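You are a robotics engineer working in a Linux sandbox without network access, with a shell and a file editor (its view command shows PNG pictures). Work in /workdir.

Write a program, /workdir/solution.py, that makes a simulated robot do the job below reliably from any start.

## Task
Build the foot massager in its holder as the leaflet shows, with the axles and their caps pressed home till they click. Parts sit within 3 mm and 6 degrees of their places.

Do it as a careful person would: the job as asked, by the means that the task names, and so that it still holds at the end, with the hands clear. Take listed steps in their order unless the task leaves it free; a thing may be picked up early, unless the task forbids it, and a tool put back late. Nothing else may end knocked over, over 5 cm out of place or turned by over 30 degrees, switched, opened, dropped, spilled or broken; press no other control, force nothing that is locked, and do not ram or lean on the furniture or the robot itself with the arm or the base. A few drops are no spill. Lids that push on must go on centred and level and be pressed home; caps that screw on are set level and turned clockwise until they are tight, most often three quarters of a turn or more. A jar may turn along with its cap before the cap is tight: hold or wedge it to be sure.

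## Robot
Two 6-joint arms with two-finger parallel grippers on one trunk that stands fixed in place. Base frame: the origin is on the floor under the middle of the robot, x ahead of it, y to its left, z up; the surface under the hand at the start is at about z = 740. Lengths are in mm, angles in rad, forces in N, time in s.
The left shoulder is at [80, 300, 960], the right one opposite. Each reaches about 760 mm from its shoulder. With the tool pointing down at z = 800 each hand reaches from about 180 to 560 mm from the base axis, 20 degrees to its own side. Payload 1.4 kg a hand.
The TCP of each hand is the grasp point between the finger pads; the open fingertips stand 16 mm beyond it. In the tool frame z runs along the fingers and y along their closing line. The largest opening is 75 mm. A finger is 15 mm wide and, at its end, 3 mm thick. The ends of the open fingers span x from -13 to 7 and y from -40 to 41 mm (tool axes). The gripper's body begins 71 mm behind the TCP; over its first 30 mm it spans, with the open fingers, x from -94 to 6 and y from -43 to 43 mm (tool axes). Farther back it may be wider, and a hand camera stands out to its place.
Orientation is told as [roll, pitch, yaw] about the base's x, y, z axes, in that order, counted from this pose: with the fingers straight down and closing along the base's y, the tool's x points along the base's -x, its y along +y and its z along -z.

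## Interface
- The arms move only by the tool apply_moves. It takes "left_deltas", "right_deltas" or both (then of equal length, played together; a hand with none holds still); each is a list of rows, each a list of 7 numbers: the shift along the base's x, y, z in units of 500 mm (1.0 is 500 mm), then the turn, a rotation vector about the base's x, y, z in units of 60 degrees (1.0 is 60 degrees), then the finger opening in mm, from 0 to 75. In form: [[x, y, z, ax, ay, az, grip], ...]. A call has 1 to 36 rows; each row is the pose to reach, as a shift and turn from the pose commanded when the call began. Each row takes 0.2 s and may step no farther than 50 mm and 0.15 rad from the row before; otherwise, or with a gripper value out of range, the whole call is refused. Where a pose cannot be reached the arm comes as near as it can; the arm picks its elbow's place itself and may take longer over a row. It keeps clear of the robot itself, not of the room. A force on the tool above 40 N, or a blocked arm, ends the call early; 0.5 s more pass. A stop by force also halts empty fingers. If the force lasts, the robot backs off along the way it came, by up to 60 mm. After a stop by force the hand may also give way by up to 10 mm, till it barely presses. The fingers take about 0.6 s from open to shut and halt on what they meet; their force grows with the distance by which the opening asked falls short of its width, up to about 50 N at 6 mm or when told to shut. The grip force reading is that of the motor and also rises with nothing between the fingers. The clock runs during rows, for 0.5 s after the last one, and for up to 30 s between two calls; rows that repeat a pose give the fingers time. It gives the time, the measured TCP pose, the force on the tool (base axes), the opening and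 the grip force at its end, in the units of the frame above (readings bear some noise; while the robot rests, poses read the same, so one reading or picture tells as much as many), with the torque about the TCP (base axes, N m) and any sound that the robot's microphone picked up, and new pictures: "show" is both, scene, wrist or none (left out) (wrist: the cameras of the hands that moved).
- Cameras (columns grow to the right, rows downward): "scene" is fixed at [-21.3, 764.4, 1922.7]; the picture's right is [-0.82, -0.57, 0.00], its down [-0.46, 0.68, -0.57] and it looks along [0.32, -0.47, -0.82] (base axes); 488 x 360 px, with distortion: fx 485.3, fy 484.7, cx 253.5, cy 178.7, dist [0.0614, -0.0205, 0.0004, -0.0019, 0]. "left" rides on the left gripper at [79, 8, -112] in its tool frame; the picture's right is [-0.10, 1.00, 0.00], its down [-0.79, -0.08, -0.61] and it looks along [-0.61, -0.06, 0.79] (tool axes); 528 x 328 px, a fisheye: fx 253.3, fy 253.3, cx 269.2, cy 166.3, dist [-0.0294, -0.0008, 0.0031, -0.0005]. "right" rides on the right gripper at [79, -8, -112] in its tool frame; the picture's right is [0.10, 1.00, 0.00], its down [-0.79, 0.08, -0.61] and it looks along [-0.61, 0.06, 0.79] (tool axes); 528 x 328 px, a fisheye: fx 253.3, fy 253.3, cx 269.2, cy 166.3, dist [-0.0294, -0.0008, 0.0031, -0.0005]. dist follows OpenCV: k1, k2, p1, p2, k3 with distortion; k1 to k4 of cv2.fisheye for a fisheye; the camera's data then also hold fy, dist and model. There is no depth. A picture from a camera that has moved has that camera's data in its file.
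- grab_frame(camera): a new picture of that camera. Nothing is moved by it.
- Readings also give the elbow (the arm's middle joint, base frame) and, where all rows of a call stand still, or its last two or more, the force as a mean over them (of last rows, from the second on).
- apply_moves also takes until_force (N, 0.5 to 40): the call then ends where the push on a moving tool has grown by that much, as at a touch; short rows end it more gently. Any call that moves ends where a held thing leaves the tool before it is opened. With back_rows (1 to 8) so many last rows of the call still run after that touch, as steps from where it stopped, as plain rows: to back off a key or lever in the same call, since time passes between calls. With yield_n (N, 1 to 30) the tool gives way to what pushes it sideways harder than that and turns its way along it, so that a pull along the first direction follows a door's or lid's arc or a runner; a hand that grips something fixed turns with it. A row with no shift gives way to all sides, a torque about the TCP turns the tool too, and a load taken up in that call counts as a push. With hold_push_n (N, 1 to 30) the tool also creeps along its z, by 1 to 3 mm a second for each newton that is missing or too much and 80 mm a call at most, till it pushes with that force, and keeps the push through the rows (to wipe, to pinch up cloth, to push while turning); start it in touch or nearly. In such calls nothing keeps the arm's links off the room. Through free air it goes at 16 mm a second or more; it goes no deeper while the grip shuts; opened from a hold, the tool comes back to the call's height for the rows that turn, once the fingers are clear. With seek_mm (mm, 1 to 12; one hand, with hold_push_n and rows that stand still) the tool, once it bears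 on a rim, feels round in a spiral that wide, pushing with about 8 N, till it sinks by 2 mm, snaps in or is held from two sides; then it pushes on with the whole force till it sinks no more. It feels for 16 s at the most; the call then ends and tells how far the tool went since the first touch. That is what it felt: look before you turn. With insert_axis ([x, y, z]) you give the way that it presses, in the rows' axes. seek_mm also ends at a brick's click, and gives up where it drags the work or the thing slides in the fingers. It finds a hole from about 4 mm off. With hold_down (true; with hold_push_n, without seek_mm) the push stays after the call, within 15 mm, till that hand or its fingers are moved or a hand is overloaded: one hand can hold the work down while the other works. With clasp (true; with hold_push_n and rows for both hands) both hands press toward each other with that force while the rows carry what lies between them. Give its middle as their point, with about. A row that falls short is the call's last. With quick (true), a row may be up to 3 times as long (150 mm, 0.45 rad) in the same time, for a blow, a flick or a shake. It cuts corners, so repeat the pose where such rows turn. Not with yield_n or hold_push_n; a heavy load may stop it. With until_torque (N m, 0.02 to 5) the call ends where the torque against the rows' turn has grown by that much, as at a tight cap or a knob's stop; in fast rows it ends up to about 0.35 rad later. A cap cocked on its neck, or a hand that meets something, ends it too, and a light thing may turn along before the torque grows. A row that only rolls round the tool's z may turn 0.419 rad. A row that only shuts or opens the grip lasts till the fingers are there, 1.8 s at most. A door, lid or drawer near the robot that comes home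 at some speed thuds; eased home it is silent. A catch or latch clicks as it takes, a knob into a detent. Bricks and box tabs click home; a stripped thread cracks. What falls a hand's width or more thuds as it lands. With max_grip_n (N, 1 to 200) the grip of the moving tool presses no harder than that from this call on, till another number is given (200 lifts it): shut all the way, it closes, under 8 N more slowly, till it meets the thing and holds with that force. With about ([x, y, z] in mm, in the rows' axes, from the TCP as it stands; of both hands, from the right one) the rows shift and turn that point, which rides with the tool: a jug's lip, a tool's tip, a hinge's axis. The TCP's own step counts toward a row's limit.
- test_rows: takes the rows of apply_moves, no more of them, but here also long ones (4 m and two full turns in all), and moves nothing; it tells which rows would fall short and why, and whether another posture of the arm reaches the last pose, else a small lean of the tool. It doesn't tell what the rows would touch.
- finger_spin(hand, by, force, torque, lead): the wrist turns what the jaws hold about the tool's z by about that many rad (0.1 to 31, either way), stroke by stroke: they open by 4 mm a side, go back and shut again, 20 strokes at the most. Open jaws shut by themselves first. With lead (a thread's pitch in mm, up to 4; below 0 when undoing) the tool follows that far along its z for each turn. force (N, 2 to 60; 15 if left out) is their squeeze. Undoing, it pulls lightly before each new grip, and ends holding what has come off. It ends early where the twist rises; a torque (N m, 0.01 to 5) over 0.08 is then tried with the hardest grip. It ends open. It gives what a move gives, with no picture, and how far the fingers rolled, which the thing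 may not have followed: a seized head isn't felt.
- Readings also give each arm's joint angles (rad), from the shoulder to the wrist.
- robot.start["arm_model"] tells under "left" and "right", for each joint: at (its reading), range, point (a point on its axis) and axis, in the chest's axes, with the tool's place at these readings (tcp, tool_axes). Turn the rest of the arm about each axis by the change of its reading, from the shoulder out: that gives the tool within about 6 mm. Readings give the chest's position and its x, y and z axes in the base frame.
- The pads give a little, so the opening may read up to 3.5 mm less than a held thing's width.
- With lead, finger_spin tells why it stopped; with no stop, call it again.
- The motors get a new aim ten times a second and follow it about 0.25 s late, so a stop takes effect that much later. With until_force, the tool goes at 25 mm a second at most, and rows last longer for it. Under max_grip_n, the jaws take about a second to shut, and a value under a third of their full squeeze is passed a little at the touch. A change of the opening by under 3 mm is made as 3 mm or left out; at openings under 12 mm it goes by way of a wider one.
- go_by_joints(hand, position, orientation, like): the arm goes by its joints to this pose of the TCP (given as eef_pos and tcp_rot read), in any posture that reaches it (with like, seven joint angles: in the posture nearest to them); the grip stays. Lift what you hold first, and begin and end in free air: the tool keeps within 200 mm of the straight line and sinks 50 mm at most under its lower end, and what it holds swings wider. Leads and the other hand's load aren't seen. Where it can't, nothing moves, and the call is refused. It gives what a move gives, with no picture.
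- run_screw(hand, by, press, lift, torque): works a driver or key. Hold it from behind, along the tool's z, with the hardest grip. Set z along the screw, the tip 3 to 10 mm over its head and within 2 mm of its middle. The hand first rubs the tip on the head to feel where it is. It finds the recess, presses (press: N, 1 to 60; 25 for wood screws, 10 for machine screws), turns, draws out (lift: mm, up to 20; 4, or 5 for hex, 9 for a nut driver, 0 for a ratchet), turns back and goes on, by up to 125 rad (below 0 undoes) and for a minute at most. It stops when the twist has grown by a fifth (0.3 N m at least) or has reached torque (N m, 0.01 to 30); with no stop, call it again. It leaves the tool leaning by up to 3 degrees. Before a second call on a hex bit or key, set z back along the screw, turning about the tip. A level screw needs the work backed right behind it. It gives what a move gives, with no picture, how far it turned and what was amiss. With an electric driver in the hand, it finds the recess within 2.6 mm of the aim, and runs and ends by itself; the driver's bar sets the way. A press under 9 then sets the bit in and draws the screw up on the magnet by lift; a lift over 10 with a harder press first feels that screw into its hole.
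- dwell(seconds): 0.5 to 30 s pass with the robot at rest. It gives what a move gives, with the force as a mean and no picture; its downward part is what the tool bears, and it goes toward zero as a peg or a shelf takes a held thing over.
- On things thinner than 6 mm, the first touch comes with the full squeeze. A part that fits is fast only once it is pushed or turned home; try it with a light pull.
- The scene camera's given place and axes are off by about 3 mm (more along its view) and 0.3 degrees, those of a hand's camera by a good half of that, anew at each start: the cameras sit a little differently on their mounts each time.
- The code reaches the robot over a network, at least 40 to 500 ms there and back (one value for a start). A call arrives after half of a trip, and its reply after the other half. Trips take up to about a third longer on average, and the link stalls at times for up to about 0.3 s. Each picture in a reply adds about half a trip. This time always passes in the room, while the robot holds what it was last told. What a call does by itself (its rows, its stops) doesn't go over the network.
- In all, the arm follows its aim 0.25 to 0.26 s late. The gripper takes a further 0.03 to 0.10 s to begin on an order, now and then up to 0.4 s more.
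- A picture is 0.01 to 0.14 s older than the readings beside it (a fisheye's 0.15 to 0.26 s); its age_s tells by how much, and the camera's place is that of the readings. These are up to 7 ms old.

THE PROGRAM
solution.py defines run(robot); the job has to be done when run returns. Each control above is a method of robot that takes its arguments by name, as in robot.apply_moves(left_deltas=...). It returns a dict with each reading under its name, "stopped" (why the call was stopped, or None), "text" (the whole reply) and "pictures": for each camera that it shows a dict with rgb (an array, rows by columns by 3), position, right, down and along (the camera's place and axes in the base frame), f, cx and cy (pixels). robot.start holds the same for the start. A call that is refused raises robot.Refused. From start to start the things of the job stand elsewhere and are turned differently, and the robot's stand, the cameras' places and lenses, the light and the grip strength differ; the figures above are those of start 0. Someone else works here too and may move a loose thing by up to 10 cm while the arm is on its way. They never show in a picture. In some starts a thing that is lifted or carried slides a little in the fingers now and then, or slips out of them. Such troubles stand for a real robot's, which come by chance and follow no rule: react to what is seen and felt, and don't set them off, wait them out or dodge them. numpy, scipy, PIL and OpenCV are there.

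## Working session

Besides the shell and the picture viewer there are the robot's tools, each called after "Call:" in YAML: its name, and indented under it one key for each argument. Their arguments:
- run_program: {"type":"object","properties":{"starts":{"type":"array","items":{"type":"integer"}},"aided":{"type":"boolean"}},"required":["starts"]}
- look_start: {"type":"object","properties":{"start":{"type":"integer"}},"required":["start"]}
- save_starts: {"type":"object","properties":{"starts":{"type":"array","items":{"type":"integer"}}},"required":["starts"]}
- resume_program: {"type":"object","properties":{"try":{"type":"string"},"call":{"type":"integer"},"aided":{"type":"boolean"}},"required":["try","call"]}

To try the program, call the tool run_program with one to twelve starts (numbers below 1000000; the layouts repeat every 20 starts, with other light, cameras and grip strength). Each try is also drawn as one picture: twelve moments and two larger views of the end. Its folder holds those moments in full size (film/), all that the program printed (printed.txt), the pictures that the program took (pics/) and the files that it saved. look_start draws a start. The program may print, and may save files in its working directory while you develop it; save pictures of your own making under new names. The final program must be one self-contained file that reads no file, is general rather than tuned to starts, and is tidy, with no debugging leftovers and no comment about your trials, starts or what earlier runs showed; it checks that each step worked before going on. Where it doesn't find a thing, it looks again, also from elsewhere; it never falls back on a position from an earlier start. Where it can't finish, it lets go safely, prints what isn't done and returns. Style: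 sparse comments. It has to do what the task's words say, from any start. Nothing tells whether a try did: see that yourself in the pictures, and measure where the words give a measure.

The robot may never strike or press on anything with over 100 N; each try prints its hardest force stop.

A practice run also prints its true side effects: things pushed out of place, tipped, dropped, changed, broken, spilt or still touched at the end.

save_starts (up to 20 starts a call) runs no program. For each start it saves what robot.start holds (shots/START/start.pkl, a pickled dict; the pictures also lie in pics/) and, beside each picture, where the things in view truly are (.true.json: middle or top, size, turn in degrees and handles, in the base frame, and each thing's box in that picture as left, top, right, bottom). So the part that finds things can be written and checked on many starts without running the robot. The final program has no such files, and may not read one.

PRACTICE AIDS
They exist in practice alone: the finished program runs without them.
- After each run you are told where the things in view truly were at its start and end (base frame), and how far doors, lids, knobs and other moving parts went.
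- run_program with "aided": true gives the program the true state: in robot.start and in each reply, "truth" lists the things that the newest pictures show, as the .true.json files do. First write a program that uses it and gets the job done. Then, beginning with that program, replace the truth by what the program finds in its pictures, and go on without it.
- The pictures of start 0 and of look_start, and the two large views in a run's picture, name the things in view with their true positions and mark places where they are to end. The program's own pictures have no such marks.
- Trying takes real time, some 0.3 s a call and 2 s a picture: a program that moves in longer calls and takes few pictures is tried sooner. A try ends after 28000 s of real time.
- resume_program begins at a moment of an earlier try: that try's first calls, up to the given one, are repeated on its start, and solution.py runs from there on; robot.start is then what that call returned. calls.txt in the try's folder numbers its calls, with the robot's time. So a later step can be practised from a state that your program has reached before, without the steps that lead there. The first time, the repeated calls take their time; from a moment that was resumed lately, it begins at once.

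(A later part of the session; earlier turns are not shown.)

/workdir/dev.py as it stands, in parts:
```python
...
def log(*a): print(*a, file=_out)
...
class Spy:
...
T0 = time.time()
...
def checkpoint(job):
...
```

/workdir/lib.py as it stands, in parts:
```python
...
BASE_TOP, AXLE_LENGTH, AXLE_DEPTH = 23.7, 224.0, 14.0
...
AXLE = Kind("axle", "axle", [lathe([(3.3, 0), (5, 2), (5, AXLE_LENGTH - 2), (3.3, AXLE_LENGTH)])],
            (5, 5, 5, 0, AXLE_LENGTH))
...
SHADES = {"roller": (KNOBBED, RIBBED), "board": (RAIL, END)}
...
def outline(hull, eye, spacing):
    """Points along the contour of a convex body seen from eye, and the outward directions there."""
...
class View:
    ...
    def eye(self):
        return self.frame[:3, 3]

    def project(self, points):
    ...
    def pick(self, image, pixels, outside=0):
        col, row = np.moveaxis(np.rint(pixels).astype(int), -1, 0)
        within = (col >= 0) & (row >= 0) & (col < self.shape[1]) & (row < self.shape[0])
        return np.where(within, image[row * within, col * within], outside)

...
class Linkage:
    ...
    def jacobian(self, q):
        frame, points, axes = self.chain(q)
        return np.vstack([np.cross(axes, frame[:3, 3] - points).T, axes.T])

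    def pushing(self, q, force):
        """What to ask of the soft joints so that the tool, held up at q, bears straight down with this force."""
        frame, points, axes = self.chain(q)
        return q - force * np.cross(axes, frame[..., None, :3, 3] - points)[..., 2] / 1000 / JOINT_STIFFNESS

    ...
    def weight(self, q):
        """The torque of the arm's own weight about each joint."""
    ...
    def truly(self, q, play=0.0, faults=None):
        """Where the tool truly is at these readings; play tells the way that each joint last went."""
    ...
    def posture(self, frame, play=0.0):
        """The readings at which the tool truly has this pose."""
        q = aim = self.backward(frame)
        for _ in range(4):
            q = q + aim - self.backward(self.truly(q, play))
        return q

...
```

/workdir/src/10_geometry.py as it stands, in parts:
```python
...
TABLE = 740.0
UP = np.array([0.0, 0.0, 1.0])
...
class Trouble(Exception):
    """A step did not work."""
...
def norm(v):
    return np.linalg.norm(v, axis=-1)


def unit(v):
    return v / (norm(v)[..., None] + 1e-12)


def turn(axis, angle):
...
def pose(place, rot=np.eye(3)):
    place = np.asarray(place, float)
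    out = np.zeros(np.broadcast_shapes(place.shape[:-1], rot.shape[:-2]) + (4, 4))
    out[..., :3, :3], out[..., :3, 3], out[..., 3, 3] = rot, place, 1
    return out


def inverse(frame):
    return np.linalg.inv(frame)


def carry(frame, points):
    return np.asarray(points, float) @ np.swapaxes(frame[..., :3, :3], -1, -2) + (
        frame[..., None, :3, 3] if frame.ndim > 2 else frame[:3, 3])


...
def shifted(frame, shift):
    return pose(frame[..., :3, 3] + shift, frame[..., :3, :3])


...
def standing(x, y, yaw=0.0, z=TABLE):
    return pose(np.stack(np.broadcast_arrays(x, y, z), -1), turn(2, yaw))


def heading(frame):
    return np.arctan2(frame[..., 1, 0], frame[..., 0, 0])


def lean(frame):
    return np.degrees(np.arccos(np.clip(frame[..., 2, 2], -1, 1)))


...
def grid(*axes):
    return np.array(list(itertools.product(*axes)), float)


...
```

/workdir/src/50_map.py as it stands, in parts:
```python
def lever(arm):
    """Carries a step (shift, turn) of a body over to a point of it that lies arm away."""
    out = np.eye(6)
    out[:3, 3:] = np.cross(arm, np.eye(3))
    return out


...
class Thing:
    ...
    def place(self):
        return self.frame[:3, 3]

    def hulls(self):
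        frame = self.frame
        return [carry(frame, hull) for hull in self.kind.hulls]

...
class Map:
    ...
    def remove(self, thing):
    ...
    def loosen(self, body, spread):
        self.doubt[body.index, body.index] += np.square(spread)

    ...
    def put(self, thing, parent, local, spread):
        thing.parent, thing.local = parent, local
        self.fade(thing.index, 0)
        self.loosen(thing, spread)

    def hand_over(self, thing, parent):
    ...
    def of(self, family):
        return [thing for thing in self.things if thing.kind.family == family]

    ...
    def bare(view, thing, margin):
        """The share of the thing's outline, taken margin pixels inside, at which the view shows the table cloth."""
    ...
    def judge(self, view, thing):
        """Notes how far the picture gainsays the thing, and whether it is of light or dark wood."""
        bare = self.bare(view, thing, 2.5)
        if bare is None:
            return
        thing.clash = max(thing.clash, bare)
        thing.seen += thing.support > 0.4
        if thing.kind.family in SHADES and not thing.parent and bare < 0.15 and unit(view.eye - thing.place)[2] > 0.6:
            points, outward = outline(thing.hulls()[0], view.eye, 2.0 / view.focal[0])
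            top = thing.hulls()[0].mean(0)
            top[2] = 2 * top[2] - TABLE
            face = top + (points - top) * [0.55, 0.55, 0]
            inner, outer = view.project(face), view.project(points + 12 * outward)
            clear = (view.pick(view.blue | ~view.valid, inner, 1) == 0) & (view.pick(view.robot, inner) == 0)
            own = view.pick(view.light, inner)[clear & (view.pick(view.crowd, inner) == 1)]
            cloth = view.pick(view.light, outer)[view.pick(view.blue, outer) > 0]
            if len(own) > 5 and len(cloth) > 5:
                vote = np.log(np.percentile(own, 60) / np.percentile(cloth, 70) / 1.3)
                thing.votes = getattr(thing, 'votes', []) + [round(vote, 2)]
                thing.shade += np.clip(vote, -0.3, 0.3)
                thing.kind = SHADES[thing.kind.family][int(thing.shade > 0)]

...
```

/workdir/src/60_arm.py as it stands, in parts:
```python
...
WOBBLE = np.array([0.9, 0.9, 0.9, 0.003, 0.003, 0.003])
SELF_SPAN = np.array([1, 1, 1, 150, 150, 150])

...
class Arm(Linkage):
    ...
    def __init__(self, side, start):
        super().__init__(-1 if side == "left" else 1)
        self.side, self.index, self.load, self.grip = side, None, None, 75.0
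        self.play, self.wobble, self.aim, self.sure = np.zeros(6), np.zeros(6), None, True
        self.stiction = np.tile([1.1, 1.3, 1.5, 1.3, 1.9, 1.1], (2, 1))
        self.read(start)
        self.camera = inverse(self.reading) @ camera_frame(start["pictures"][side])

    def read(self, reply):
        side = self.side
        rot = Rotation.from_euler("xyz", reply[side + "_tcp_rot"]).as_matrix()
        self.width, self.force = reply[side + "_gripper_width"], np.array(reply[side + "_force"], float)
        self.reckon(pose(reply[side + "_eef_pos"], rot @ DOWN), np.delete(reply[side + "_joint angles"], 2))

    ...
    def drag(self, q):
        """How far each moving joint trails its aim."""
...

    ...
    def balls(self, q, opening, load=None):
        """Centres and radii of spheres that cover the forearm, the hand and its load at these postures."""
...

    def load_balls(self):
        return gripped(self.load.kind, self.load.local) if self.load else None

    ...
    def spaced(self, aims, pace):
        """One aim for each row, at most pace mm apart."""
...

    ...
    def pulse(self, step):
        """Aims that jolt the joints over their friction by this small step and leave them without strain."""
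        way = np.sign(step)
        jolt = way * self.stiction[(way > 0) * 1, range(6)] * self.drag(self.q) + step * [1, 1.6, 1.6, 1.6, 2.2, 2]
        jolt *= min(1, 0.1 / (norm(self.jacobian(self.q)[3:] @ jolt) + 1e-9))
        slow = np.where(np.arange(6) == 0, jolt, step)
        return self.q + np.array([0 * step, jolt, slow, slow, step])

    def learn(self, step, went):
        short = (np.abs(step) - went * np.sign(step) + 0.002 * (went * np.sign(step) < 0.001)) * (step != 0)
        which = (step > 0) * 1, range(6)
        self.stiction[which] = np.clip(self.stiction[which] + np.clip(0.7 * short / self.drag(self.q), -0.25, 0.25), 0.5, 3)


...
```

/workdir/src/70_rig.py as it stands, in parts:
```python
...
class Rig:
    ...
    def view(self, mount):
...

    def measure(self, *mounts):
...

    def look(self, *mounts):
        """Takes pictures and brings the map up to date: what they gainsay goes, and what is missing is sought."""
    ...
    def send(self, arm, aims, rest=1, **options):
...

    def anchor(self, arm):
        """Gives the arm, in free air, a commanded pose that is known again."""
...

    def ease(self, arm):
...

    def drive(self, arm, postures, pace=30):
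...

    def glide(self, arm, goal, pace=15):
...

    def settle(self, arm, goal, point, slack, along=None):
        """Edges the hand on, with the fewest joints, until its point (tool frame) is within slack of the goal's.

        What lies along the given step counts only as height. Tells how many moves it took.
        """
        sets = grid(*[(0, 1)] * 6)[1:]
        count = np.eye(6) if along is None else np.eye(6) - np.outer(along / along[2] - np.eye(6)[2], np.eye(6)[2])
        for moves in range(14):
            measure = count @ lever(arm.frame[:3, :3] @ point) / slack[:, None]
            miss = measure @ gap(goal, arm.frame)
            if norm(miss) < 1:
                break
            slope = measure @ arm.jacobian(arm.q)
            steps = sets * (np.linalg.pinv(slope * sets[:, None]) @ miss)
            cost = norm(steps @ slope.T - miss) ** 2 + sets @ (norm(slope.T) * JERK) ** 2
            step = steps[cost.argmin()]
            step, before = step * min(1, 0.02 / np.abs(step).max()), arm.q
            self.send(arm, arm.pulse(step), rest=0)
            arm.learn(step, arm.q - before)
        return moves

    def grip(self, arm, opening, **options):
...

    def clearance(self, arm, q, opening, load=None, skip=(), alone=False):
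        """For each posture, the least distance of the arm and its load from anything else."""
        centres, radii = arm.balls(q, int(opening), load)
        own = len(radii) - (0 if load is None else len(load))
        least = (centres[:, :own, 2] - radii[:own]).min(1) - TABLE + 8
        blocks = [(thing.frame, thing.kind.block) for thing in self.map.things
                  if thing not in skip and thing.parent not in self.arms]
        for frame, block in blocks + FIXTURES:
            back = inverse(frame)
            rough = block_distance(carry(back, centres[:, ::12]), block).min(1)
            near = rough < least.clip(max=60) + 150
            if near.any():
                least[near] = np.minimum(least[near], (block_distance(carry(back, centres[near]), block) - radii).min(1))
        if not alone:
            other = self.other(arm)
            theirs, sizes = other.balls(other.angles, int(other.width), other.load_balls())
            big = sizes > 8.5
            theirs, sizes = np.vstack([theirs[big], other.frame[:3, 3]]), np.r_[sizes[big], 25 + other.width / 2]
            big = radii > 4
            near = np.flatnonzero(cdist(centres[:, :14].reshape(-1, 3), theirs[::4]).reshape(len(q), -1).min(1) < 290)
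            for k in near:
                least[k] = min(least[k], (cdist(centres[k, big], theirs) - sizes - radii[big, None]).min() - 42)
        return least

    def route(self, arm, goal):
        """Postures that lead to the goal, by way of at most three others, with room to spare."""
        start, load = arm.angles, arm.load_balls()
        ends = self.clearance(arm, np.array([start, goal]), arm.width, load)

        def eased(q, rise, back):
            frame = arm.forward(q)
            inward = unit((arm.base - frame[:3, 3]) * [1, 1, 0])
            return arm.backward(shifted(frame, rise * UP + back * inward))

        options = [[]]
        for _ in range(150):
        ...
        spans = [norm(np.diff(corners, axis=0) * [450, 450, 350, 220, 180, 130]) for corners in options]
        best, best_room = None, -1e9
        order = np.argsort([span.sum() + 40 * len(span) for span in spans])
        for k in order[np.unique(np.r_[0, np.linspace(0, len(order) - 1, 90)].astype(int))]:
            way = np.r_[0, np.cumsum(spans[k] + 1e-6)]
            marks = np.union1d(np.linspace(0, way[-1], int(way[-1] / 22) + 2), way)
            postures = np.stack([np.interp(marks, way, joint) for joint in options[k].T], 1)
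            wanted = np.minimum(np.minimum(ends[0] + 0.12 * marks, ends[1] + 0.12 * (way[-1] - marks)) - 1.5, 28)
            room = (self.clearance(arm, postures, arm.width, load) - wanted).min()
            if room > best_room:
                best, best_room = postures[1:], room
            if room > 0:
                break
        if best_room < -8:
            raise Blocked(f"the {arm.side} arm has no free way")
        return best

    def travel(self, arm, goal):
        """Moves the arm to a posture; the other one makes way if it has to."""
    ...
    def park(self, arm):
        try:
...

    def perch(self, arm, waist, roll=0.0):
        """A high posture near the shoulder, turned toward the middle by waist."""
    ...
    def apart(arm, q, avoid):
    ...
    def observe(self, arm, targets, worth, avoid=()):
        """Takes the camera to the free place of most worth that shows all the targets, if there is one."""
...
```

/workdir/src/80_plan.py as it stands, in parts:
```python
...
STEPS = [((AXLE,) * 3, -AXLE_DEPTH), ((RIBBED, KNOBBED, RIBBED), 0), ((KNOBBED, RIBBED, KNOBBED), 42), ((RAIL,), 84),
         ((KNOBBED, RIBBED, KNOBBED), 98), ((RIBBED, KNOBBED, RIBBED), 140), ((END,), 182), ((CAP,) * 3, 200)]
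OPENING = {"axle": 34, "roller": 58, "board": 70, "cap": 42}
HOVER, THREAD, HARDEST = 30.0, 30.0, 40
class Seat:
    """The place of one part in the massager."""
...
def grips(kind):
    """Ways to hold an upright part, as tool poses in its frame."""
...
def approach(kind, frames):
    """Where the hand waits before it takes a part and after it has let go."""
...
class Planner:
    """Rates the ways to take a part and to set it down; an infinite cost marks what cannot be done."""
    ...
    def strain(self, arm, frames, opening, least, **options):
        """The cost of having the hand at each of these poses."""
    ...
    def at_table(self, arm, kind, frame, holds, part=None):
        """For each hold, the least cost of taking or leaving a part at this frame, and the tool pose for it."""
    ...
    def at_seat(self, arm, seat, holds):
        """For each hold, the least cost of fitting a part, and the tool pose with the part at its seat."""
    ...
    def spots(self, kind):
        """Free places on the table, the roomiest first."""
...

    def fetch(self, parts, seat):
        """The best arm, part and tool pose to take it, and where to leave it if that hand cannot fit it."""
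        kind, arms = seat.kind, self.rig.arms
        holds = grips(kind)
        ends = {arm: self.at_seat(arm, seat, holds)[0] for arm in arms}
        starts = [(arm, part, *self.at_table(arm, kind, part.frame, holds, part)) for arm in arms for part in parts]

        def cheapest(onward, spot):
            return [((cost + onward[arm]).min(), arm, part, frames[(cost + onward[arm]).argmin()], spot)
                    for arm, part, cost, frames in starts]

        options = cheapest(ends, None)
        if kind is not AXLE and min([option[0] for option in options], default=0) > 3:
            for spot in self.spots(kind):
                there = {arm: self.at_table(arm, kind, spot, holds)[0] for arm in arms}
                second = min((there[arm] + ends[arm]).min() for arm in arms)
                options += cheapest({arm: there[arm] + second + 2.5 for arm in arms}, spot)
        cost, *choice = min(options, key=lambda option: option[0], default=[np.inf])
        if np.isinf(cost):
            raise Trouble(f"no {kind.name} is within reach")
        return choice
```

```bash
cd /workdir && python3 - <<'E'
import re
def sub(f, a, b):
    s=open(f).read()
    assert s.count(a)==1, (f, a, s.count(a))
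    open(f,'w').write(s.replace(a,b))
sub('src/60_arm.py', "SELF_SPAN =", "STICTION = np.array([1.1, 1.3, 1.5, 1.3, 1.9, 1.1])\nSELF_SPAN =")
sub('src/60_arm.py', "np.tile([1.1, 1.3, 1.5, 1.3, 1.9, 1.1], (2, 1))", "np.tile(STICTION, (2, 1))")
sub('src/60_arm.py', """        jolt *= min(1, 0.1 / (norm(self.jacobian(self.q)[3:] @ jolt) + 1e-9))
""", """        jolt /= max(1, *norm((self.jacobian(self.q) @ jolt).reshape(2, 3)) / [40, 0.11])
""")
sub('src/60_arm.py', """        self.stiction[which] = np.clip(self.stiction[which] + np.clip(0.7 * short / self.drag(self.q), -0.25, 0.25), 0.5, 3)
""", """        self.stiction[which] += np.clip(0.7 * short / self.drag(self.q), -0.25, 0.25)
        self.stiction = np.clip(self.stiction, 0.6 * STICTION, 1.5 * STICTION)
""")
sub('src/70_rig.py', "if norm(miss) < 1:", "if norm(miss) < 1 + 0.07 * moves:")
sub('src/70_rig.py', """    def clearance(self, arm, q, opening, load=None, skip=(), alone=False):""", """    def clearance(self, arm, q, opening, load=None, skip=(), alone=False, floor=TABLE - 8):""")
sub('src/70_rig.py', ".min(1) - TABLE + 8", ".min(1) - floor")
sub('src/70_rig.py', "ends = self.clearance(arm, np.array([start, goal]), arm.width, load)", "ends = self.clearance(arm, np.array([start, goal]), arm.width, load, floor=TABLE + 25)")
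sub('src/70_rig.py', "room = (self.clearance(arm, postures, arm.width, load) - wanted).min()", "room = (self.clearance(arm, postures, arm.width, load, floor=TABLE + 25) - wanted).min()")
sub('src/50_map.py', """                vote = np.log(np.percentile(own, 60) / np.percentile(cloth, 70) / 1.3)
                thing.votes = getattr(thing, 'votes', []) + [round(vote, 2)]
                thing.shade += np.clip(vote, -0.3, 0.3)
""", """                thing.shade += np.clip(np.log(np.percentile(own, 60) / np.percentile(cloth, 70) / 1.15), -0.3, 0.3)
""")
E
cat > src/90_job.py <<'E'
ROUGH = np.array([2.5, 2.5, 2.5, 0.04, 0.04, 0.04])
FINE = np.array([0.8, 0.8, 3.0, 0.02, 0.02, 0.04])


class Job(Rig):
    def __init__(self, robot):
        super().__init__(robot)
        self.plan = Planner(self)
        self.steps = [[Seat(kind, k - len(kinds) // 2, height) for k, kind in enumerate(kinds)]
                      for kinds, height in STEPS]

    @property
    def holder(self):
        return self.map.of("holder")[0]

    @property
    def clicked(self):
        return "snap" in self.sounds or "click" in self.sounds

    def survey(self):
        for arm in self.arms:
            self.drive(arm, np.linspace(arm.angles, self.perch(arm, np.degrees(arm.angles[0])), 10))
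            self.drive(arm, np.linspace(arm.angles, self.perch(arm, -70), 10), 40)
        self.look(self.scene)
        for arm in self.arms:
            for waist, roll in ((30, 0), (25, 70), (-15, -70), (-30, 0)):
                self.drive(arm, np.linspace(arm.angles, self.perch(arm, waist, roll), 10), 40)
                self.look(arm)
        self.look(self.scene)

    def loose(self, kind):
        return [part for part in self.map.things if part.kind is kind and part.parent not in (self.holder, *self.arms)]

    def scour(self, found):
        """Looks over the table, patch by patch, until found() holds."""
        for arm in self.arms:
            self.park(arm)
        self.look(self.scene)
        for y, x in grid((-110, 110, -330, 330, -550, 550), (280, 540)):
            if found():
                return
            target, arm = np.array([x, y, TABLE]), self.arms[int(y < 0)]

            def worth(eyes):
                return 3 * unit(eyes - target)[:, 2] - np.abs(norm(eyes - target) - 330) / 100

            self.park(self.other(arm))
            if self.observe(arm, target[None], worth):
                self.look(arm)

    def make_way(self, arm, postures):
        other = self.other(arm)
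        if not self.apart(other, other.angles, [arm.balls(q, 75) for q in postures]):
            self.park(other)

    def go(self, arm, frame, *later):
        postures = arm.posture(np.array([frame, *later]))
        self.make_way(arm, postures)
        self.travel(arm, postures[0])

    def sight(self, arm, part):
        self.map.loosen(part, [1, 1, 0, 0, 0, 0.02])
        self.look(arm)
        if part not in self.map.things or part.clash > 0.2:
            raise Trouble(f"the {part.kind.name} is not where it was")

    def fetch(self, seat):
        self.look(self.scene)
        if not self.loose(seat.kind):
            self.scour(lambda: self.loose(seat.kind))
        arm, part, goal = self.plan.fetch(self.loose(seat.kind), seat)
        kind, local = part.kind, inverse(part.frame) @ goal
        arm.grip = OPENING[kind.family]
        self.go(arm, approach(kind, goal), goal)
        self.sight(arm, part)
        if np.isinf(self.plan.strain(arm, (part.frame @ local)[None], arm.grip, 0, skip=[part])[0]):
            raise Trouble(f"something is in the way of the {kind.name}")
        self.glide(arm, part.frame @ local)
        self.sight(arm, part)
        self.settle(arm, part.frame @ local, np.zeros(3), ROUGH)
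        self.grip(arm, 0)
        if not arm.holds(kind):
            self.grip(arm, OPENING[kind.family])
            self.glide(arm, approach(kind, arm.frame))
            raise Trouble(f"the {kind.name} is not between the fingers")
        self.map.hand_over(part, arm)
        arm.load = part
        self.map.loosen(part, [0.7, 2, 0.7, 0.03, 0.02, 0.03])
        self.measure(arm)
        self.lift(arm, 52)
        return arm

    def lift(self, arm, height):
        lifted = shifted(arm.frame, height * UP)
        for _ in range(3):
            if lifted[2, 3] - arm.frame[2, 3] > 6:
                self.glide(arm, lifted, 10)

    def release(self, arm, parent, local, spread):
        part, arm.load = arm.load, None
        self.grip(arm, min(2 * part.kind.block[1] + 16, 75))
        self.map.put(part, parent, local, spread)

    def leave(self, arm, goal):
        part = arm.load
        spot = goal @ part.local
        self.go(arm, shifted(goal, 45 * UP), goal)
        self.look(arm)
        self.glide(arm, shifted(spot, 6 * UP) @ inverse(part.local))
        self.settle(arm, shifted(spot, -1 * UP) @ inverse(part.local), np.zeros(3), ROUGH)
        self.release(arm, None, standing(*part.place[:2], heading(part.frame)), [3, 3, 0.15, 0.002, 0.002, 0.05])
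        self.glide(arm, approach(part.kind, arm.frame))
        self.look(arm)

    def mouth(self, seat):
        """Where the underside of the part first meets what it fits on or in."""
        frame = self.holder.frame @ seat.local @ pose(seat.entry * UP)
        if seat.kind is not AXLE:
            axles = [other.part for other in self.steps[0] if other.slot == seat.slot or seat.kind.family == "board"]
            tops = np.array([carry(axle.frame, AXLE_LENGTH * UP) for axle in axles])
            frame[:3, 3] = tops.mean(0)
            if len(tops) > 1:
                frame[:3, :3] = turn(2, np.arctan2(*(tops[2] - tops[0])[1::-1]))
        return frame

    def aligned(self, arm, seat, rise):
        """The tool pose that holds the load on the axis of its seat, this far above the mouth."""
        mouth = self.mouth(seat)
        yaw = heading(inverse(mouth) @ arm.load.frame)
        if seat.kind.family == "board":
            yaw = np.pi * round(yaw / np.pi)
        return mouth @ standing(0, 0, yaw, rise) @ inverse(arm.load.local)

    def offset(self, arm, seat):
        return carry(inverse(self.mouth(seat)), arm.load.place)

    def watch(self, arm, target, postures):
        """Brings the other camera to where it sees the target from the side."""
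        other = self.other(arm)
        sight = unit((target - (arm.truly(postures[0]) @ arm.camera)[:3, 3]) * [1, 1, 0])

        def worth(eyes):
            way = unit(target - eyes)
            return -np.abs(norm(target - eyes) - 190) / 100 - 2 * np.abs(way @ sight) - 2 * np.abs(way[:, 2] + 0.4)

        if self.observe(other, target + grid((0,), (0,), (-30, 40)), worth, [arm.balls(q, 50) for q in postures]):
            return [arm, other]
        self.make_way(arm, postures)
        return [arm]

    def swing(self, arm, seat, rise):
        """The posture from which the shoulder alone, which keeps to its arc, lowers the load into the mouth."""
        q = arm.posture(self.aligned(arm, seat, 0))
        rate = (lever(arm.load.place - arm.frame[:3, 3]) @ arm.jacobian(q))[:, 1]
        return q + np.eye(6)[1] * rise / rate[2], rate

    def dip(self, arm, seat, rate):
        aim = arm.q.copy()
        aim[1] += arm.drag(arm.q)[1] - (self.offset(arm, seat)[2] + (7 if seat.clicks else 15)) / rate[2]
        self.send(arm, arm.spaced(np.array([arm.aim, aim]), 4))

    def enter(self, arm, seat, eyes):
        for attempt in range(6):
            self.drive(arm, np.linspace(arm.angles, self.swing(arm, seat, 12 if attempt else 9)[0], 8)[1:], 8)
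            self.ease(arm)
            for _ in range(4):
                self.measure(*eyes)
                q, rate = self.swing(arm, seat, 7)
                goal = shifted(arm.truly(q), np.r_[self.draw.normal(size=2), 0] * min(attempt, 3) * 0.4)
                if self.settle(arm, goal, arm.load.local[:3, 3], FINE, rate) < 3:
                    break
            self.dip(arm, seat, rate)
            if self.press(arm, seat) if seat.clicks else self.offset(arm, seat)[2] < -7:
                return
            self.glide(arm, self.aligned(arm, seat, 12), 8)
        raise Trouble(f"{seat} does not go on")

    def press(self, arm, seat):
        """Pushes the load straight down, harder and harder, till it clicks."""
        self.sounds, start = "", arm.q.copy()
        for force in range(8, HARDEST + 1, 4):
            self.send(arm, arm.spaced(np.array([arm.aim, arm.pushing(start, force)]), 10), rest=2)
            if self.clicked or arm.force[2] > 33:
                break
        self.send(arm, arm.spaced(np.array([arm.aim, (arm.q + start) / 2]), 15))
        return self.clicked

    def fit(self, arm, seat, goal):
        part = arm.load
        postures = arm.posture(shifted(goal, (seat.entry + np.array([HOVER, -min(THREAD, seat.entry)]))[:, None] * UP))
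        if seat.clicks:
            postures = np.vstack([postures, arm.pushing(postures[1], HARDEST / 2), arm.pushing(postures[1], HARDEST)])
        self.make_way(arm, postures[:1])
        self.travel(arm, postures[0])
        eyes = self.watch(arm, self.mouth(seat)[:3, 3], postures)
        self.map.loosen(part, [1.5, 0.2, 1.5, 0.01, 0.04, 0.01])
        self.measure(*eyes)
        self.enter(arm, seat, eyes)
        if not seat.clicks:
            self.glide(arm, self.aligned(arm, seat, -min(THREAD, seat.entry)), 5)
        self.release(arm, self.holder, seat.local, [0.7, 0.7, 1.5, 0.01, 0.01, 0.005])
        seat.part = part
        self.glide(arm, approach(part.kind, arm.frame))

    def recover(self):
        for arm in self.arms:
            if arm.load and not arm.holds(arm.load.kind):
                self.map.remove(arm.load)
                arm.load = None
            if not arm.sure:
                self.anchor(arm)
            if arm.frame[2, 3] < TABLE + 290:
                self.lift(arm, 40)

    def mount(self, seat):
        for _ in range(8):
            if seat.part:
                return
            try:
                arm = next((arm for arm in self.arms if arm.load), None) or self.fetch(seat)
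                goal, fits = self.plan.deliver(arm, seat)
                if fits:
                    self.fit(arm, seat, goal)
                else:
                    self.leave(arm, goal)
            except Trouble as trouble:
                print(f"Trying again: {trouble}.")
                self.recover()
        if not seat.part:
            raise Trouble(f"{seat} could not be fitted")

    def inspect(self, step):
        """Looks at the parts of a step from the front."""
        middle = carry(self.holder.frame, (BASE_TOP + max(step[0].height, 0) + step[0].kind.height / 2) * UP)
        front = self.holder.frame[:3, 1] * -np.sign(self.holder.frame[0, 1])
        targets = middle + grid((0,), (-65, 65), (-20, 30))

        def worth(eyes):
            way = unit(eyes - middle)
            return -np.abs(norm(eyes - middle) - 220) / 100 + 3 * way @ front - 2 * np.abs(way[:, 2] - 0.3)

        arm = self.arms[int(middle[1] < 0)]
        self.park(self.other(arm))
        if self.observe(arm, targets, worth):
            self.measure(arm)

    def build(self):
        if not self.map.things:
            self.survey()
        for step in self.steps:
            if not all(seat.part for seat in step):
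                for seat in step[::-1]:
                    self.mount(seat)
                self.inspect(step)
        for arm in self.arms:
            self.park(arm)
E
python3 - <<'E'
def sub(f, a, b):
    s=open(f).read()
    assert s.count(a)==1, (f, a, s.count(a))
    open(f,'w').write(s.replace(a,b))
sub('/workdir/src/60_arm.py', """    def load_balls(self):""", """    def holds(self, kind):
        return -6 < self.width - 2 * kind.block[1] < 3

    def load_balls(self):""")
s=open('/workdir/src/80_plan.py').read()
i=s.index("    def fetch(self, parts, seat):")
s=s[:i]+'''    def relays(self, seat):
        """Places to leave a part for a second grip, each with the cost of fitting it from there."""
        kind, holds = seat.kind, grips(seat.kind)
        ends = {arm: self.at_seat(arm, seat, holds)[0] for arm in self.rig.arms}
        for spot in self.spots(kind) if kind is not AXLE else ():
            there = {arm: self.at_table(arm, kind, spot, holds)[0] for arm in ends}
            yield spot, there, min((there[arm] + ends[arm]).min() for arm in ends) + 2.5

    def fetch(self, parts, seat):
        """The best arm, part and tool pose to take it."""
        kind, arms = seat.kind, self.rig.arms
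        holds = grips(kind)
        starts = [(arm, part, *self.at_table(arm, kind, part.frame, holds, part)) for arm in arms for part in parts]

        def cheapest(onward):
            return [((cost + onward[arm]).min(), arm, part, frames[(cost + onward[arm]).argmin()])
                    for arm, part, cost, frames in starts]

        options = cheapest({arm: self.at_seat(arm, seat, holds)[0] for arm in arms})
        if min([option[0] for option in options], default=0) > 3:
            for _, there, rest in self.relays(seat):
                options += cheapest({arm: there[arm] + rest for arm in arms})
        cost, *choice = min(options, key=lambda option: option[0], default=[np.inf])
        if np.isinf(cost):
            raise Trouble(f"no {kind.name} is within reach")
        return choice

    def deliver(self, arm, seat):
        """The tool pose at which the load is to end, and whether that is its seat or a place on the table."""
        hold = inverse(arm.load.local)[None]
        cost, frames = self.at_seat(arm, seat, hold)
        options = [(cost[0], frames[0], True)]
        for spot, _, rest in self.relays(seat) if cost[0] > 3 else ():
            cost, frames = self.at_table(arm, seat.kind, spot, hold)
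            options.append((cost[0] + rest, frames[0], False))
        cost, *choice = min(options, key=lambda option: option[0])
        if np.isinf(cost):
            raise Trouble(f"the {seat.kind.name} can be neither fitted nor set down as it is held")
        return choice
'''
open('/workdir/src/80_plan.py','w').write(s)
E
cat >> dev.py <<'E'

def wrap(cls, name, after=None, before=None):
    inner = getattr(cls, name)
    def outer(self, *a, **kw):
        if before: before(self, *a)
        out = inner(self, *a, **kw)
        if after: after(self, out, *a)
        return out
    setattr(cls, name, outer)
wrap(Job, 'fetch', before=lambda j, seat: checkpoint(j), after=lambda j, arm, seat: log('  width', arm.width, 'in hand', arm.load.local[:3, 3], arm.load.local[:3, 2]))
wrap(Planner, 'fetch', lambda p, o, parts, seat: log('PLAN #%d' % p.rig.robot.n, seat, o[0].side, o[1].place.round(), o[2][:3, 2]))
wrap(Planner, 'deliver', lambda p, o, arm, seat: o[1] or log('RELAY to', (o[0] @ arm.load.local)[:3, 3].round()))
wrap(Job, 'dip', lambda j, o, arm, seat, rate: log('  dipped #%d' % j.robot.n, j.offset(arm, seat).round(1), 'F', arm.force))
wrap(Job, 'press', lambda j, o, arm, seat: log('  pressed #%d' % j.robot.n, o, j.offset(arm, seat).round(1), lean(arm.load.frame).round(1), 'F', arm.force))
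wrap(Job, 'inspect', lambda j, o, step: [log('  seated', (s.part.local[:3, 3] - s.local[:3, 3]).round(1), (s.part.local[:3, 2] * 57).round(1), round(s.part.support, 2), round(s.part.clash, 2)) for s in step])
_print = print
def print(*a, **kw):
    if 'file' not in kw: _print('SAY', *a, file=_out)
    _print(*a, **kw)
PULSES = open('pulses.txt', 'w', buffering=1)
def _pulse(arm, o, step): arm.lastpulse = (arm.q.copy(), arm.aim - arm.q, o[1] - arm.q)
wrap(Arm, 'pulse', _pulse)
wrap(Arm, 'learn', before=lambda arm, step, went: _print(arm.sign, *np.r_[np.concatenate(arm.lastpulse), step, went, arm.drag(arm.q), arm.weight(arm.q)].round(5), file=PULSES))
SHADE = open('shade.txt', 'w', buffering=1)
def _judge(M, o, view, thing):
    if thing.kind.family in SHADES and not thing.parent and (M.bare(view, thing, 2.5) or 0) < 0.15 and unit(view.eye - thing.place)[2] > 0.6:
        points, outward = outline(thing.hulls()[0], view.eye, 2.0 / view.focal[0])
        top = thing.hulls()[0].mean(0); top[2] = 2 * top[2] - TABLE
        inner, outer = view.project(top + (points - top) * [0.55, 0.55, 0]), view.project(points + 12 * outward)
        clear = (view.pick(view.blue | ~view.valid, inner, 1) == 0) & (view.pick(view.robot, inner) == 0) & (view.pick(view.crowd, inner) == 1)
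        cl = view.pick(view.blue, outer) > 0
        if clear.sum() > 5 and cl.sum() > 5:
            own = [np.percentile(view.pick(view.rgb[..., k], inner)[clear], 60) for k in range(3)]
            cloth = [np.percentile(view.pick(view.rgb[..., k], outer)[cl], 70) for k in range(3)]
            _print(id(thing), thing.kind.family, getattr(view.mount, 'side', 'scene'), *thing.place[:2].round(), round(norm(view.eye - thing.place)), *np.round(own + cloth), *np.median(view.rgb[view.blue], 0).round(), file=SHADE)
wrap(Map, 'judge', _judge)
E
cat > exp4.py <<'E'
def run(robot):
    import traceback
    job = Job(Spy(robot))
    try: job.build(); print('DONE')
    except Exception as e:
        log(traceback.format_exc()); print('FAILED', e)
    log('END wall %.0f cpu %.0f' % (time.time() - T0, time.process_time()))
E
python3 build.py dev.py exp4.py && cat dbg.py | head -40
```

```text
1703 lines
import sys,pickle,json,time,importlib,types
import numpy as np, cv2
import build
L=types.ModuleType('lib'); sys.modules['lib']=L
exec(compile(build.source(),'lib.py','exec'),L.__dict__); open('/workdir/lib.py','w').write(build.source())
from lib import *
from mont import mont
from tr import truth
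np.set_printoptions(precision=2,suppress=True,linewidth=200)
def shot(s): return pickle.load(open(f'/workdir/shots/{s}/start.pkl','rb'))
def overlay(M,view,k=2,arms=True):
    M.stage(view)
    im=cv2.resize(np.clip(view.rgb[...,::-1],0,255).astype(np.uint8),None,fx=k,fy=k,interpolation=cv2.INTER_CUBIC)
    def poly(h,c):
        p=view.project(outline(h,view.eye,0.005)[0]); cv2.polylines(im,[np.rint(((p+.5)*k-.5)*8).astype(np.int32)],True,c,1,cv2.LINE_AA,3)
    for t in view.things:
        c=(0,255,0) if t.kind in (RIBBED,END) else (255,255,0) if t.kind in (KNOBBED,RAIL) else (255,0,255)
        if t.clash>.15: c=(0,0,255)
        for h in t.hulls()+[carry(t.frame,h) for h in t.kind.holes]: poly(h,c)
    if arms:
        cs,_=cv2.findContours(cv2.resize(view.robot,None,fx=k,fy=k,interpolation=0),cv2.RETR_LIST,cv2.CHAIN_APPROX_SIMPLE); cv2.drawContours(im,cs,-1,(0,200,255),1)
    return im
def masks(view):
    im=np.zeros(view.shape+(3,),np.uint8); im[view.blue]=(200,80,0); im[view.white]=(255,255,255); im[view.wood]=(0,160,200); im[view.red]=(0,0,255); return im
def setup(st):
    M=Map(); A={s:Arm(s,st) for s in ('left','right')}
    for a in A.values(): M.add(a,np.r_[FAULT_SPREAD,WOBBLE]); M.arms.append(a)
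    S=M.add(Thing(None,camera_frame(st['pictures']['scene'])),[4,4,4,.006,.006,.006])
    return M,A,S
def rests(kind):
    if kind is HOLDER: return standing(0,0,np.radians([86,90,94]),0)
    if kind.family in('board','stand'): return standing(0,0,np.radians(np.arange(0,180,5)),0)
    return [np.eye(4)]
```

Call:
run_program:
  starts: [1,2,4,5,6,7]

```text
start 1: the program ran to its end; ended at 1172 s after 668 calls; force stops 0; side effects: fm cap1 is still touched; picture: runs/018_start1/film.png
truly, at the start (base frame, mm): ribbed roller middle [584.0, 97.0, 761.0], turned 13.0 degrees; knobbed roller middle [259.0, 201.0, 761.0], turned 36.0 degrees; ribbed roller middle [580.0, 187.0, 761.0], turned 168.0 degrees; knobbed roller middle [245.0, -144.0, 761.0], turned 73.0 degrees; ribbed roller middle [469.0, 243.0, 761.0], turned 173.0 degrees; knobbed roller middle [388.0, 305.0, 761.0], turned -28.0 degrees; middle rail middle [279.0, 64.0, 747.0], turned -134.0 degrees; knobbed roller middle [430.0, -114.0, 761.0], turned 96.0 degrees; ribbed roller middle [604.0, 252.0, 761.0], turned 9.0 degrees; knobbed roller middle [550.0, -56.0, 761.0], turned -81.0 degrees; ribbed roller middle [310.0, -175.0, 761.0], turned 87.0 degrees; knobbed roller middle [550.0, 435.0, 761.0], turned -11.0 degrees; ribbed roller middle [381.0, 375.0, 761.0], turned -72.0 degrees; end board middle [261.0, 432.0, 749.0], turned -67.0 degrees; wooden axle middle [533.0, -152.0, 860.0], turned -58.0 degrees; wooden axle middle [559.0, -192.0, 860.0], turned -58.0 degrees
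truly, at the end (base frame, mm): ribbed roller middle [425.0, 146.0, 925.0], turned 39.0 degrees; knobbed roller middle [429.0, 54.0, 827.0], turned 35.0 degrees; ribbed roller middle [428.0, 100.0, 827.0], turned 113.0 degrees; knobbed roller middle [426.0, 146.0, 883.0], turned 128.0 degrees; ribbed roller middle [429.0, 55.0, 925.0], turned 162.0 degrees; knobbed roller middle [428.0, 101.0, 925.0], turned -23.0 degrees; middle rail middle [428.0, 100.0, 855.0], turned -89.0 degrees; knobbed roller middle [428.0, 146.0, 827.0], turned 56.0 degrees; ribbed roller middle [429.0, 54.0, 785.0], turned -18.0 degrees; knobbed roller middle [429.0, 55.0, 883.0], turned -77.0 degrees; ribbed roller middle [429.0, 146.0, 785.0], turned 82.0 degrees; knobbed roller middle [429.0, 100.0, 785.0], turned -104.0 degrees; ribbed roller middle [428.0, 100.0, 883.0], turned 152.0 degrees; end board middle [427.0, 100.0, 955.0], turned 93.0 degrees; wooden axle middle [427.0, 146.0, 862.0], turned -79.0 degrees; wooden axle middle [428.0, 100.0, 862.0], turned 61.0 degrees
Trying again: the left arm was stopped (stopped in row 4 (left hand): the held thing left the tool; the commanded pose is now the measured one).
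Trying again: the right arm was stopped (stopped in row 5 (right hand): the arm was blocked (hand on something outside); the commanded pose is now the measured one).
Trying again: the right arm was held back.
FAILED the right arm was held back

start 2: the program ran to its end; ended at 1292 s after 771 calls; force stops 0; side effects: none; picture: runs/018_start2/film.png
truly, at the start (base frame, mm): ribbed roller middle [277.0, 190.0, 761.0], turned 111.0 degrees; knobbed roller middle [214.0, -158.0, 761.0], turned -95.0 degrees; ribbed roller middle [509.0, -26.0, 761.0], turned -156.0 degrees; knobbed roller middle [317.0, -273.0, 761.0], turned -161.0 degrees; ribbed roller middle [323.0, 265.0, 761.0], turned -100.0 degrees; knobbed roller middle [291.0, -122.0, 761.0], turned -23.0 degrees; middle rail middle [242.0, -3.0, 747.0], turned -91.0 degrees; knobbed roller middle [393.0, -406.0, 761.0], turned -62.0 degrees; ribbed roller middle [498.0, 39.0, 761.0], turned -167.0 degrees; knobbed roller middle [480.0, -89.0, 761.0], turned -10.0 degrees; ribbed roller middle [278.0, -350.0, 761.0], turned -133.0 degrees; knobbed roller middle [353.0, 404.0, 761.0], turned 93.0 degrees; ribbed roller middle [355.0, 207.0, 761.0], turned -2.0 degrees; end board middle [230.0, 378.0, 749.0], turned -90.0 degrees; wooden axle middle [462.0, -192.0, 860.0], turned -85.0 degrees; wooden axle middle [466.0, -240.0, 860.0], turned -85.0 degrees
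truly, at the end (base frame, mm): ribbed roller middle [379.0, 95.0, 785.0], turned 124.0 degrees; knobbed roller middle [378.0, 50.0, 925.0], turned 1.0 degrees; ribbed roller middle [376.0, 95.0, 925.0], turned -84.0 degrees; knobbed roller middle [379.0, 49.0, 785.0], turned -10.0 degrees; middle rail middle [378.0, 49.0, 855.0], turned -89.0 degrees; knobbed roller middle [379.0, 2.0, 883.0], turned -7.0 degrees; ribbed roller middle [380.0, 3.0, 785.0], turned -159.0 degrees; knobbed roller middle [378.0, 95.0, 827.0], turned 51.0 degrees; ribbed roller middle [379.0, 3.0, 925.0], turned 12.0 degrees; knobbed roller middle [377.0, 95.0, 883.0], turned 88.0 degrees; ribbed roller middle [378.0, 49.0, 883.0], turned 12.0 degrees; end board middle [377.0, 49.0, 955.0], turned -88.0 degrees; wooden axle middle [377.0, 95.0, 862.0], turned -89.0 degrees; wooden axle middle [378.0, 49.0, 862.0], turned 55.0 degrees; wooden axle middle [379.0, 3.0, 862.0], turned 38.0 degrees; axle cap middle [169.0, -34.0, 748.0], turned 143.0 degrees
Trying again: the left arm has no free way.
Trying again: the right arm was stopped (stopped in row 4 (right hand): the arm was blocked (hand on something outside); the commanded pose is now the measured one).
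Trying again: the right arm was held back.
Trying again: the right arm was held back.
Trying again: the right arm was held back.
Trying again: the right arm was held back.
FAILED the cap at 200 mm over hole 3 could not be fitted

start 4: the program ran to its end; ended at 52 s after 23 calls; force stops 0; side effects: none; picture: runs/018_start4/film.png
truly, at the start (base frame, mm): ribbed roller middle [460.0, 92.0, 761.0], turned -59.0 degrees; knobbed roller middle [368.0, -384.0, 761.0], turned 82.0 degrees; ribbed roller middle [501.0, 167.0, 761.0], turned 113.0 degrees; knobbed roller middle [526.0, -256.0, 761.0], turned -128.0 degrees; ribbed roller middle [508.0, 280.0, 761.0], turned -136.0 degrees; knobbed roller middle [535.0, 76.0, 761.0], turned -149.0 degrees; middle rail middle [291.0, -10.0, 747.0], turned -139.0 degrees; knobbed roller middle [259.0, -180.0, 761.0], turned -86.0 degrees; ribbed roller middle [564.0, 151.0, 761.0], turned 165.0 degrees; knobbed roller middle [260.0, -390.0, 761.0], turned 113.0 degrees; ribbed roller middle [362.0, -294.0, 761.0], turned -41.0 degrees; knobbed roller middle [541.0, -66.0, 761.0], turned -6.0 degrees; ribbed roller middle [574.0, -170.0, 761.0], turned -97.0 degrees; end board middle [277.0, 177.0, 749.0], turned -98.0 degrees; wooden axle middle [548.0, -355.0, 860.0], turned -113.0 degrees; wooden axle middle [530.0, -399.0, 860.0], turned -113.0 degrees
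truly, at the end (base frame, mm): ribbed roller middle [460.0, 92.0, 761.0], turned -59.0 degrees; knobbed roller middle [368.0, -384.0, 761.0], turned 82.0 degrees; ribbed roller middle [501.0, 167.0, 761.0], turned 113.0 degrees; knobbed roller middle [526.0, -256.0, 761.0], turned -128.0 degrees; ribbed roller middle [508.0, 280.0, 761.0], turned -136.0 degrees; knobbed roller middle [535.0, 76.0, 761.0], turned -149.0 degrees; middle rail middle [291.0, -10.0, 747.0], turned -139.0 degrees; knobbed roller middle [259.0, -180.0, 761.0], turned -86.0 degrees; ribbed roller middle [564.0, 151.0, 761.0], turned 165.0 degrees; knobbed roller middle [260.0, -390.0, 761.0], turned 113.0 degrees; ribbed roller middle [362.0, -294.0, 761.0], turned -41.0 degrees; knobbed roller middle [541.0, -66.0, 761.0], turned -6.0 degrees; ribbed roller middle [574.0, -170.0, 761.0], turned -97.0 degrees; end board middle [277.0, 177.0, 749.0], turned -98.0 degrees; wooden axle middle [548.0, -355.0, 860.0], turned -113.0 degrees; wooden axle middle [530.0, -399.0, 860.0], turned -113.0 degrees
FAILED list index out of range

start 5: the program ran to its end; ended at 1108 s after 695 calls; force stops 0; side effects: fm axle1 is still touched; picture: runs/018_start5/film.png
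truly, at the start (base frame, mm): ribbed roller middle [505.0, 246.0, 761.0], turned -95.0 degrees; knobbed roller middle [225.0, 209.0, 761.0], turned 155.0 degrees; ribbed roller middle [425.0, 374.0, 761.0], turned 173.0 degrees; knobbed roller middle [299.0, -186.0, 761.0], turned -77.0 degrees; ribbed roller middle [315.0, 562.0, 761.0], turned 1.0 degrees; knobbed roller middle [354.0, 338.0, 761.0], turned -60.0 degrees; middle rail middle [249.0, 77.0, 747.0], turned 84.0 degrees; knobbed roller middle [369.0, -118.0, 761.0], turned -25.0 degrees; ribbed roller middle [508.0, 123.0, 761.0], turned -29.0 degrees; knobbed roller middle [595.0, -212.0, 761.0], turned -95.0 degrees; ribbed roller middle [533.0, 14.0, 761.0], turned -166.0 degrees; knobbed roller middle [500.0, 532.0, 761.0], turned -125.0 degrees; ribbed roller middle [407.0, 453.0, 761.0], turned -113.0 degrees; end board middle [214.0, 465.0, 749.0], turned 146.0 degrees; wooden axle middle [497.0, -74.0, 860.0], turned -86.0 degrees; wooden axle middle [501.0, -122.0, 860.0], turned -86.0 degrees
truly, at the end (base frame, mm): ribbed roller middle [505.0, 246.0, 761.0], turned -95.0 degrees; knobbed roller middle [225.0, 209.0, 761.0], turned 155.0 degrees; ribbed roller middle [425.0, 374.0, 761.0], turned 173.0 degrees; knobbed roller middle [299.0, -186.0, 761.0], turned -77.0 degrees; knobbed roller middle [354.0, 338.0, 761.0], turned -60.0 degrees; middle rail middle [249.0, 77.0, 747.0], turned 84.0 degrees; ribbed roller middle [508.0, 123.0, 761.0], turned -29.0 degrees; knobbed roller middle [595.0, -212.0, 761.0], turned -95.0 degrees; ribbed roller middle [533.0, 14.0, 761.0], turned -166.0 degrees; knobbed roller middle [500.0, 532.0, 761.0], turned -125.0 degrees; ribbed roller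 middle [407.0, 453.0, 761.0], turned -113.0 degrees; end board middle [214.0, 465.0, 749.0], turned 146.0 degrees; wooden axle middle [363.0, 100.0, 883.0], turned -55.0 degrees; wooden axle middle [366.0, 146.0, 879.0], turned -70.0 degrees; wooden axle middle [370.0, 192.0, 876.0], turned -58.0 degrees; axle cap middle [183.0, 339.0, 748.0], turned 156.0 degrees
Trying again: the right arm was stopped (stopped in row 5 (right hand): the arm was blocked; the commanded pose is now the measured one).
Trying again: the right arm was stopped (stopped in row 5 (right hand): the arm was blocked; the commanded pose is now the measured one).
Trying again: the right arm was stopped (stopped in row 5 (right hand): the arm was blocked; the commanded pose is now the measured one).
Trying again: the right arm was stopped (stopped in row 5 (right hand): the arm was blocked; the commanded pose is now the measured one).
Trying again: the right arm was stopped (stopped in row 5 (right hand): the arm was blocked; the commanded pose is now the measured one).
Trying again: the right arm was stopped (stopped in row 5 (right hand): the arm was blocked; the commanded pose is now the measured one).
Trying again: the right arm was stopped (stopped in row 5 (right hand): the arm was blocked; the commanded pose is now the measured one).
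Trying again: the right arm was stopped (stopped in row 5 (right hand): the arm was blocked; the commanded pose is now the measured one).
FAILED the axle at -14 mm over hole 1 could not be fitted

start 6: the program ran to its end; ended at 573 s after 319 calls; force stops 0; side effects: none; picture: runs/018_start6/film.png
truly, at the start (base frame, mm): ribbed roller middle [379.0, -276.0, 761.0], turned -6.0 degrees; knobbed roller middle [475.0, -420.0, 761.0], turned -63.0 degrees; ribbed roller middle [296.0, -217.0, 761.0], turned 63.0 degrees; knobbed roller middle [374.0, -352.0, 761.0], turned -18.0 degrees; ribbed roller middle [515.0, 194.0, 761.0], turned -74.0 degrees; knobbed roller middle [347.0, -132.0, 761.0], turned 124.0 degrees; middle rail middle [627.0, -288.0, 747.0], turned 63.0 degrees; knobbed roller middle [344.0, -593.0, 761.0], turned 109.0 degrees; ribbed roller middle [562.0, 80.0, 761.0], turned -149.0 degrees; knobbed roller middle [576.0, -460.0, 761.0], turned 172.0 degrees; ribbed roller middle [444.0, -617.0, 761.0], turned -33.0 degrees; knobbed roller middle [516.0, -90.0, 761.0], turned 18.0 degrees; ribbed roller middle [610.0, -20.0, 761.0], turned -19.0 degrees; end board middle [401.0, 53.0, 749.0], turned -142.0 degrees; wooden axle middle [529.0, -526.0, 860.0], turned -88.0 degrees; wooden axle middle [531.0, -574.0, 860.0], turned -88.0 degrees
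truly, at the end (base frame, mm): ribbed roller middle [379.0, -276.0, 761.0], turned -6.0 degrees; knobbed roller middle [479.0, -250.0, 785.0], turned -4.0 degrees; ribbed roller middle [296.0, -217.0, 761.0], turned 63.0 degrees; knobbed roller middle [374.0, -352.0, 761.0], turned -18.0 degrees; ribbed roller middle [515.0, 194.0, 761.0], turned -74.0 degrees; knobbed roller middle [480.0, -296.0, 827.0], turned -117.0 degrees; middle rail middle [627.0, -288.0, 747.0], turned 63.0 degrees; knobbed roller middle [479.0, -251.0, 827.0], turned 173.0 degrees; ribbed roller middle [480.0, -251.0, 869.0], turned -116.0 degrees; knobbed roller middle [576.0, -460.0, 761.0], turned 172.0 degrees; ribbed roller middle [479.0, -204.0, 785.0], turned -79.0 degrees; knobbed roller middle [479.0, -204.0, 827.0], turned 101.0 degrees; ribbed roller middle [480.0, -296.0, 785.0], turned 28.0 degrees; end board middle [401.0, 53.0, 749.0], turned -142.0 degrees; wooden axle middle [478.0, -204.0, 862.0], turned 40.0 degrees; wooden axle middle [479.0, -251.0, 862.0], turned 40.0 degrees
Trying again: the right arm was stopped (out of reach).
Trying again: no middle rail is within reach.
Trying again: no middle rail is within reach.
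Trying again: no middle rail is within reach.
Trying again: no middle rail is within reach.
Trying again: no middle rail is within reach.
Trying again: no middle rail is within reach.
Trying again: no middle rail is within reach.
Trying again: no middle rail is within reach.
FAILED the middle rail at 84 mm over hole 2 could not be fitted

start 7: the program ran to its end; ended at 978 s after 579 calls; force stops 0; side effects: fm axle1 is still touched; picture: runs/018_start7/film.png
truly, at the start (base frame, mm): ribbed roller middle [658.0, -38.0, 761.0], turned 82.0 degrees; knobbed roller middle [487.0, -350.0, 761.0], turned -149.0 degrees; ribbed roller middle [551.0, 233.0, 761.0], turned 113.0 degrees; knobbed roller middle [478.0, -82.0, 761.0], turned -146.0 degrees; ribbed roller middle [433.0, 255.0, 761.0], turned -77.0 degrees; knobbed roller middle [639.0, 197.0, 761.0], turned 135.0 degrees; middle rail middle [386.0, 34.0, 747.0], turned -133.0 degrees; knobbed roller middle [422.0, -240.0, 761.0], turned -81.0 degrees; ribbed roller middle [369.0, 199.0, 761.0], turned 94.0 degrees; knobbed roller middle [400.0, -116.0, 761.0], turned -20.0 degrees; ribbed roller middle [630.0, 117.0, 761.0], turned -99.0 degrees; knobbed roller middle [555.0, 301.0, 761.0], turned -137.0 degrees; ribbed roller middle [415.0, 407.0, 761.0], turned 159.0 degrees; end board middle [598.0, 427.0, 749.0], turned 153.0 degrees; wooden axle middle [623.0, -203.0, 860.0], turned -84.0 degrees; wooden axle middle [628.0, -250.0, 860.0], turned -84.0 degrees
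truly, at the end (base frame, mm): ribbed roller middle [658.0, -38.0, 761.0], turned 82.0 degrees; ribbed roller middle [551.0, 233.0, 761.0], turned 113.0 degrees; knobbed roller middle [478.0, -82.0, 761.0], turned -146.0 degrees; ribbed roller middle [433.0, 255.0, 761.0], turned -77.0 degrees; knobbed roller middle [639.0, 197.0, 761.0], turned 135.0 degrees; middle rail middle [386.0, 34.0, 747.0], turned -133.0 degrees; ribbed roller middle [369.0, 199.0, 761.0], turned 94.0 degrees; knobbed roller middle [400.0, -116.0, 761.0], turned -20.0 degrees; ribbed roller middle [630.0, 117.0, 761.0], turned -99.0 degrees; knobbed roller middle [555.0, 301.0, 761.0], turned -137.0 degrees; ribbed roller middle [415.0, 407.0, 761.0], turned 159.0 degrees; end board middle [598.0, 427.0, 749.0], turned 153.0 degrees; wooden axle middle [537.0, 104.0, 881.0], turned 7.0 degrees; wooden axle middle [624.0, -252.0, 860.0], turned -82.0 degrees; wooden axle middle [631.0, -300.0, 860.0], turned -81.0 degrees; axle cap middle [339.0, -323.0, 748.0], turned -58.0 degrees
Trying again: the right arm was stopped (stopped in row 7 (right hand): the arm was blocked; the commanded pose is now the measured one).
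Trying again: the right arm was stopped (stopped in row 6 (right hand): the arm was blocked; the commanded pose is now the measured one).
Trying again: the right arm was stopped (stopped in row 6 (right hand): the arm was blocked; the commanded pose is now the measured one).
Trying again: the right arm was stopped (stopped in row 6 (right hand): the arm was blocked; the commanded pose is now the measured one).
Trying again: the right arm was stopped (stopped in row 7 (right hand): the arm was blocked; the commanded pose is now the measured one).
Trying again: the right arm was stopped (stopped in row 7 (right hand): the arm was blocked; the commanded pose is now the measured one).
Trying again: the right arm was stopped (stopped in row 7 (right hand): the arm was blocked; the commanded pose is now the measured one).
Trying again: the right arm was stopped (stopped in row 7 (right hand): the arm was blocked; the commanded pose is now the measured one).
FAILED the axle at -14 mm over hole 3 could not be fitted
```

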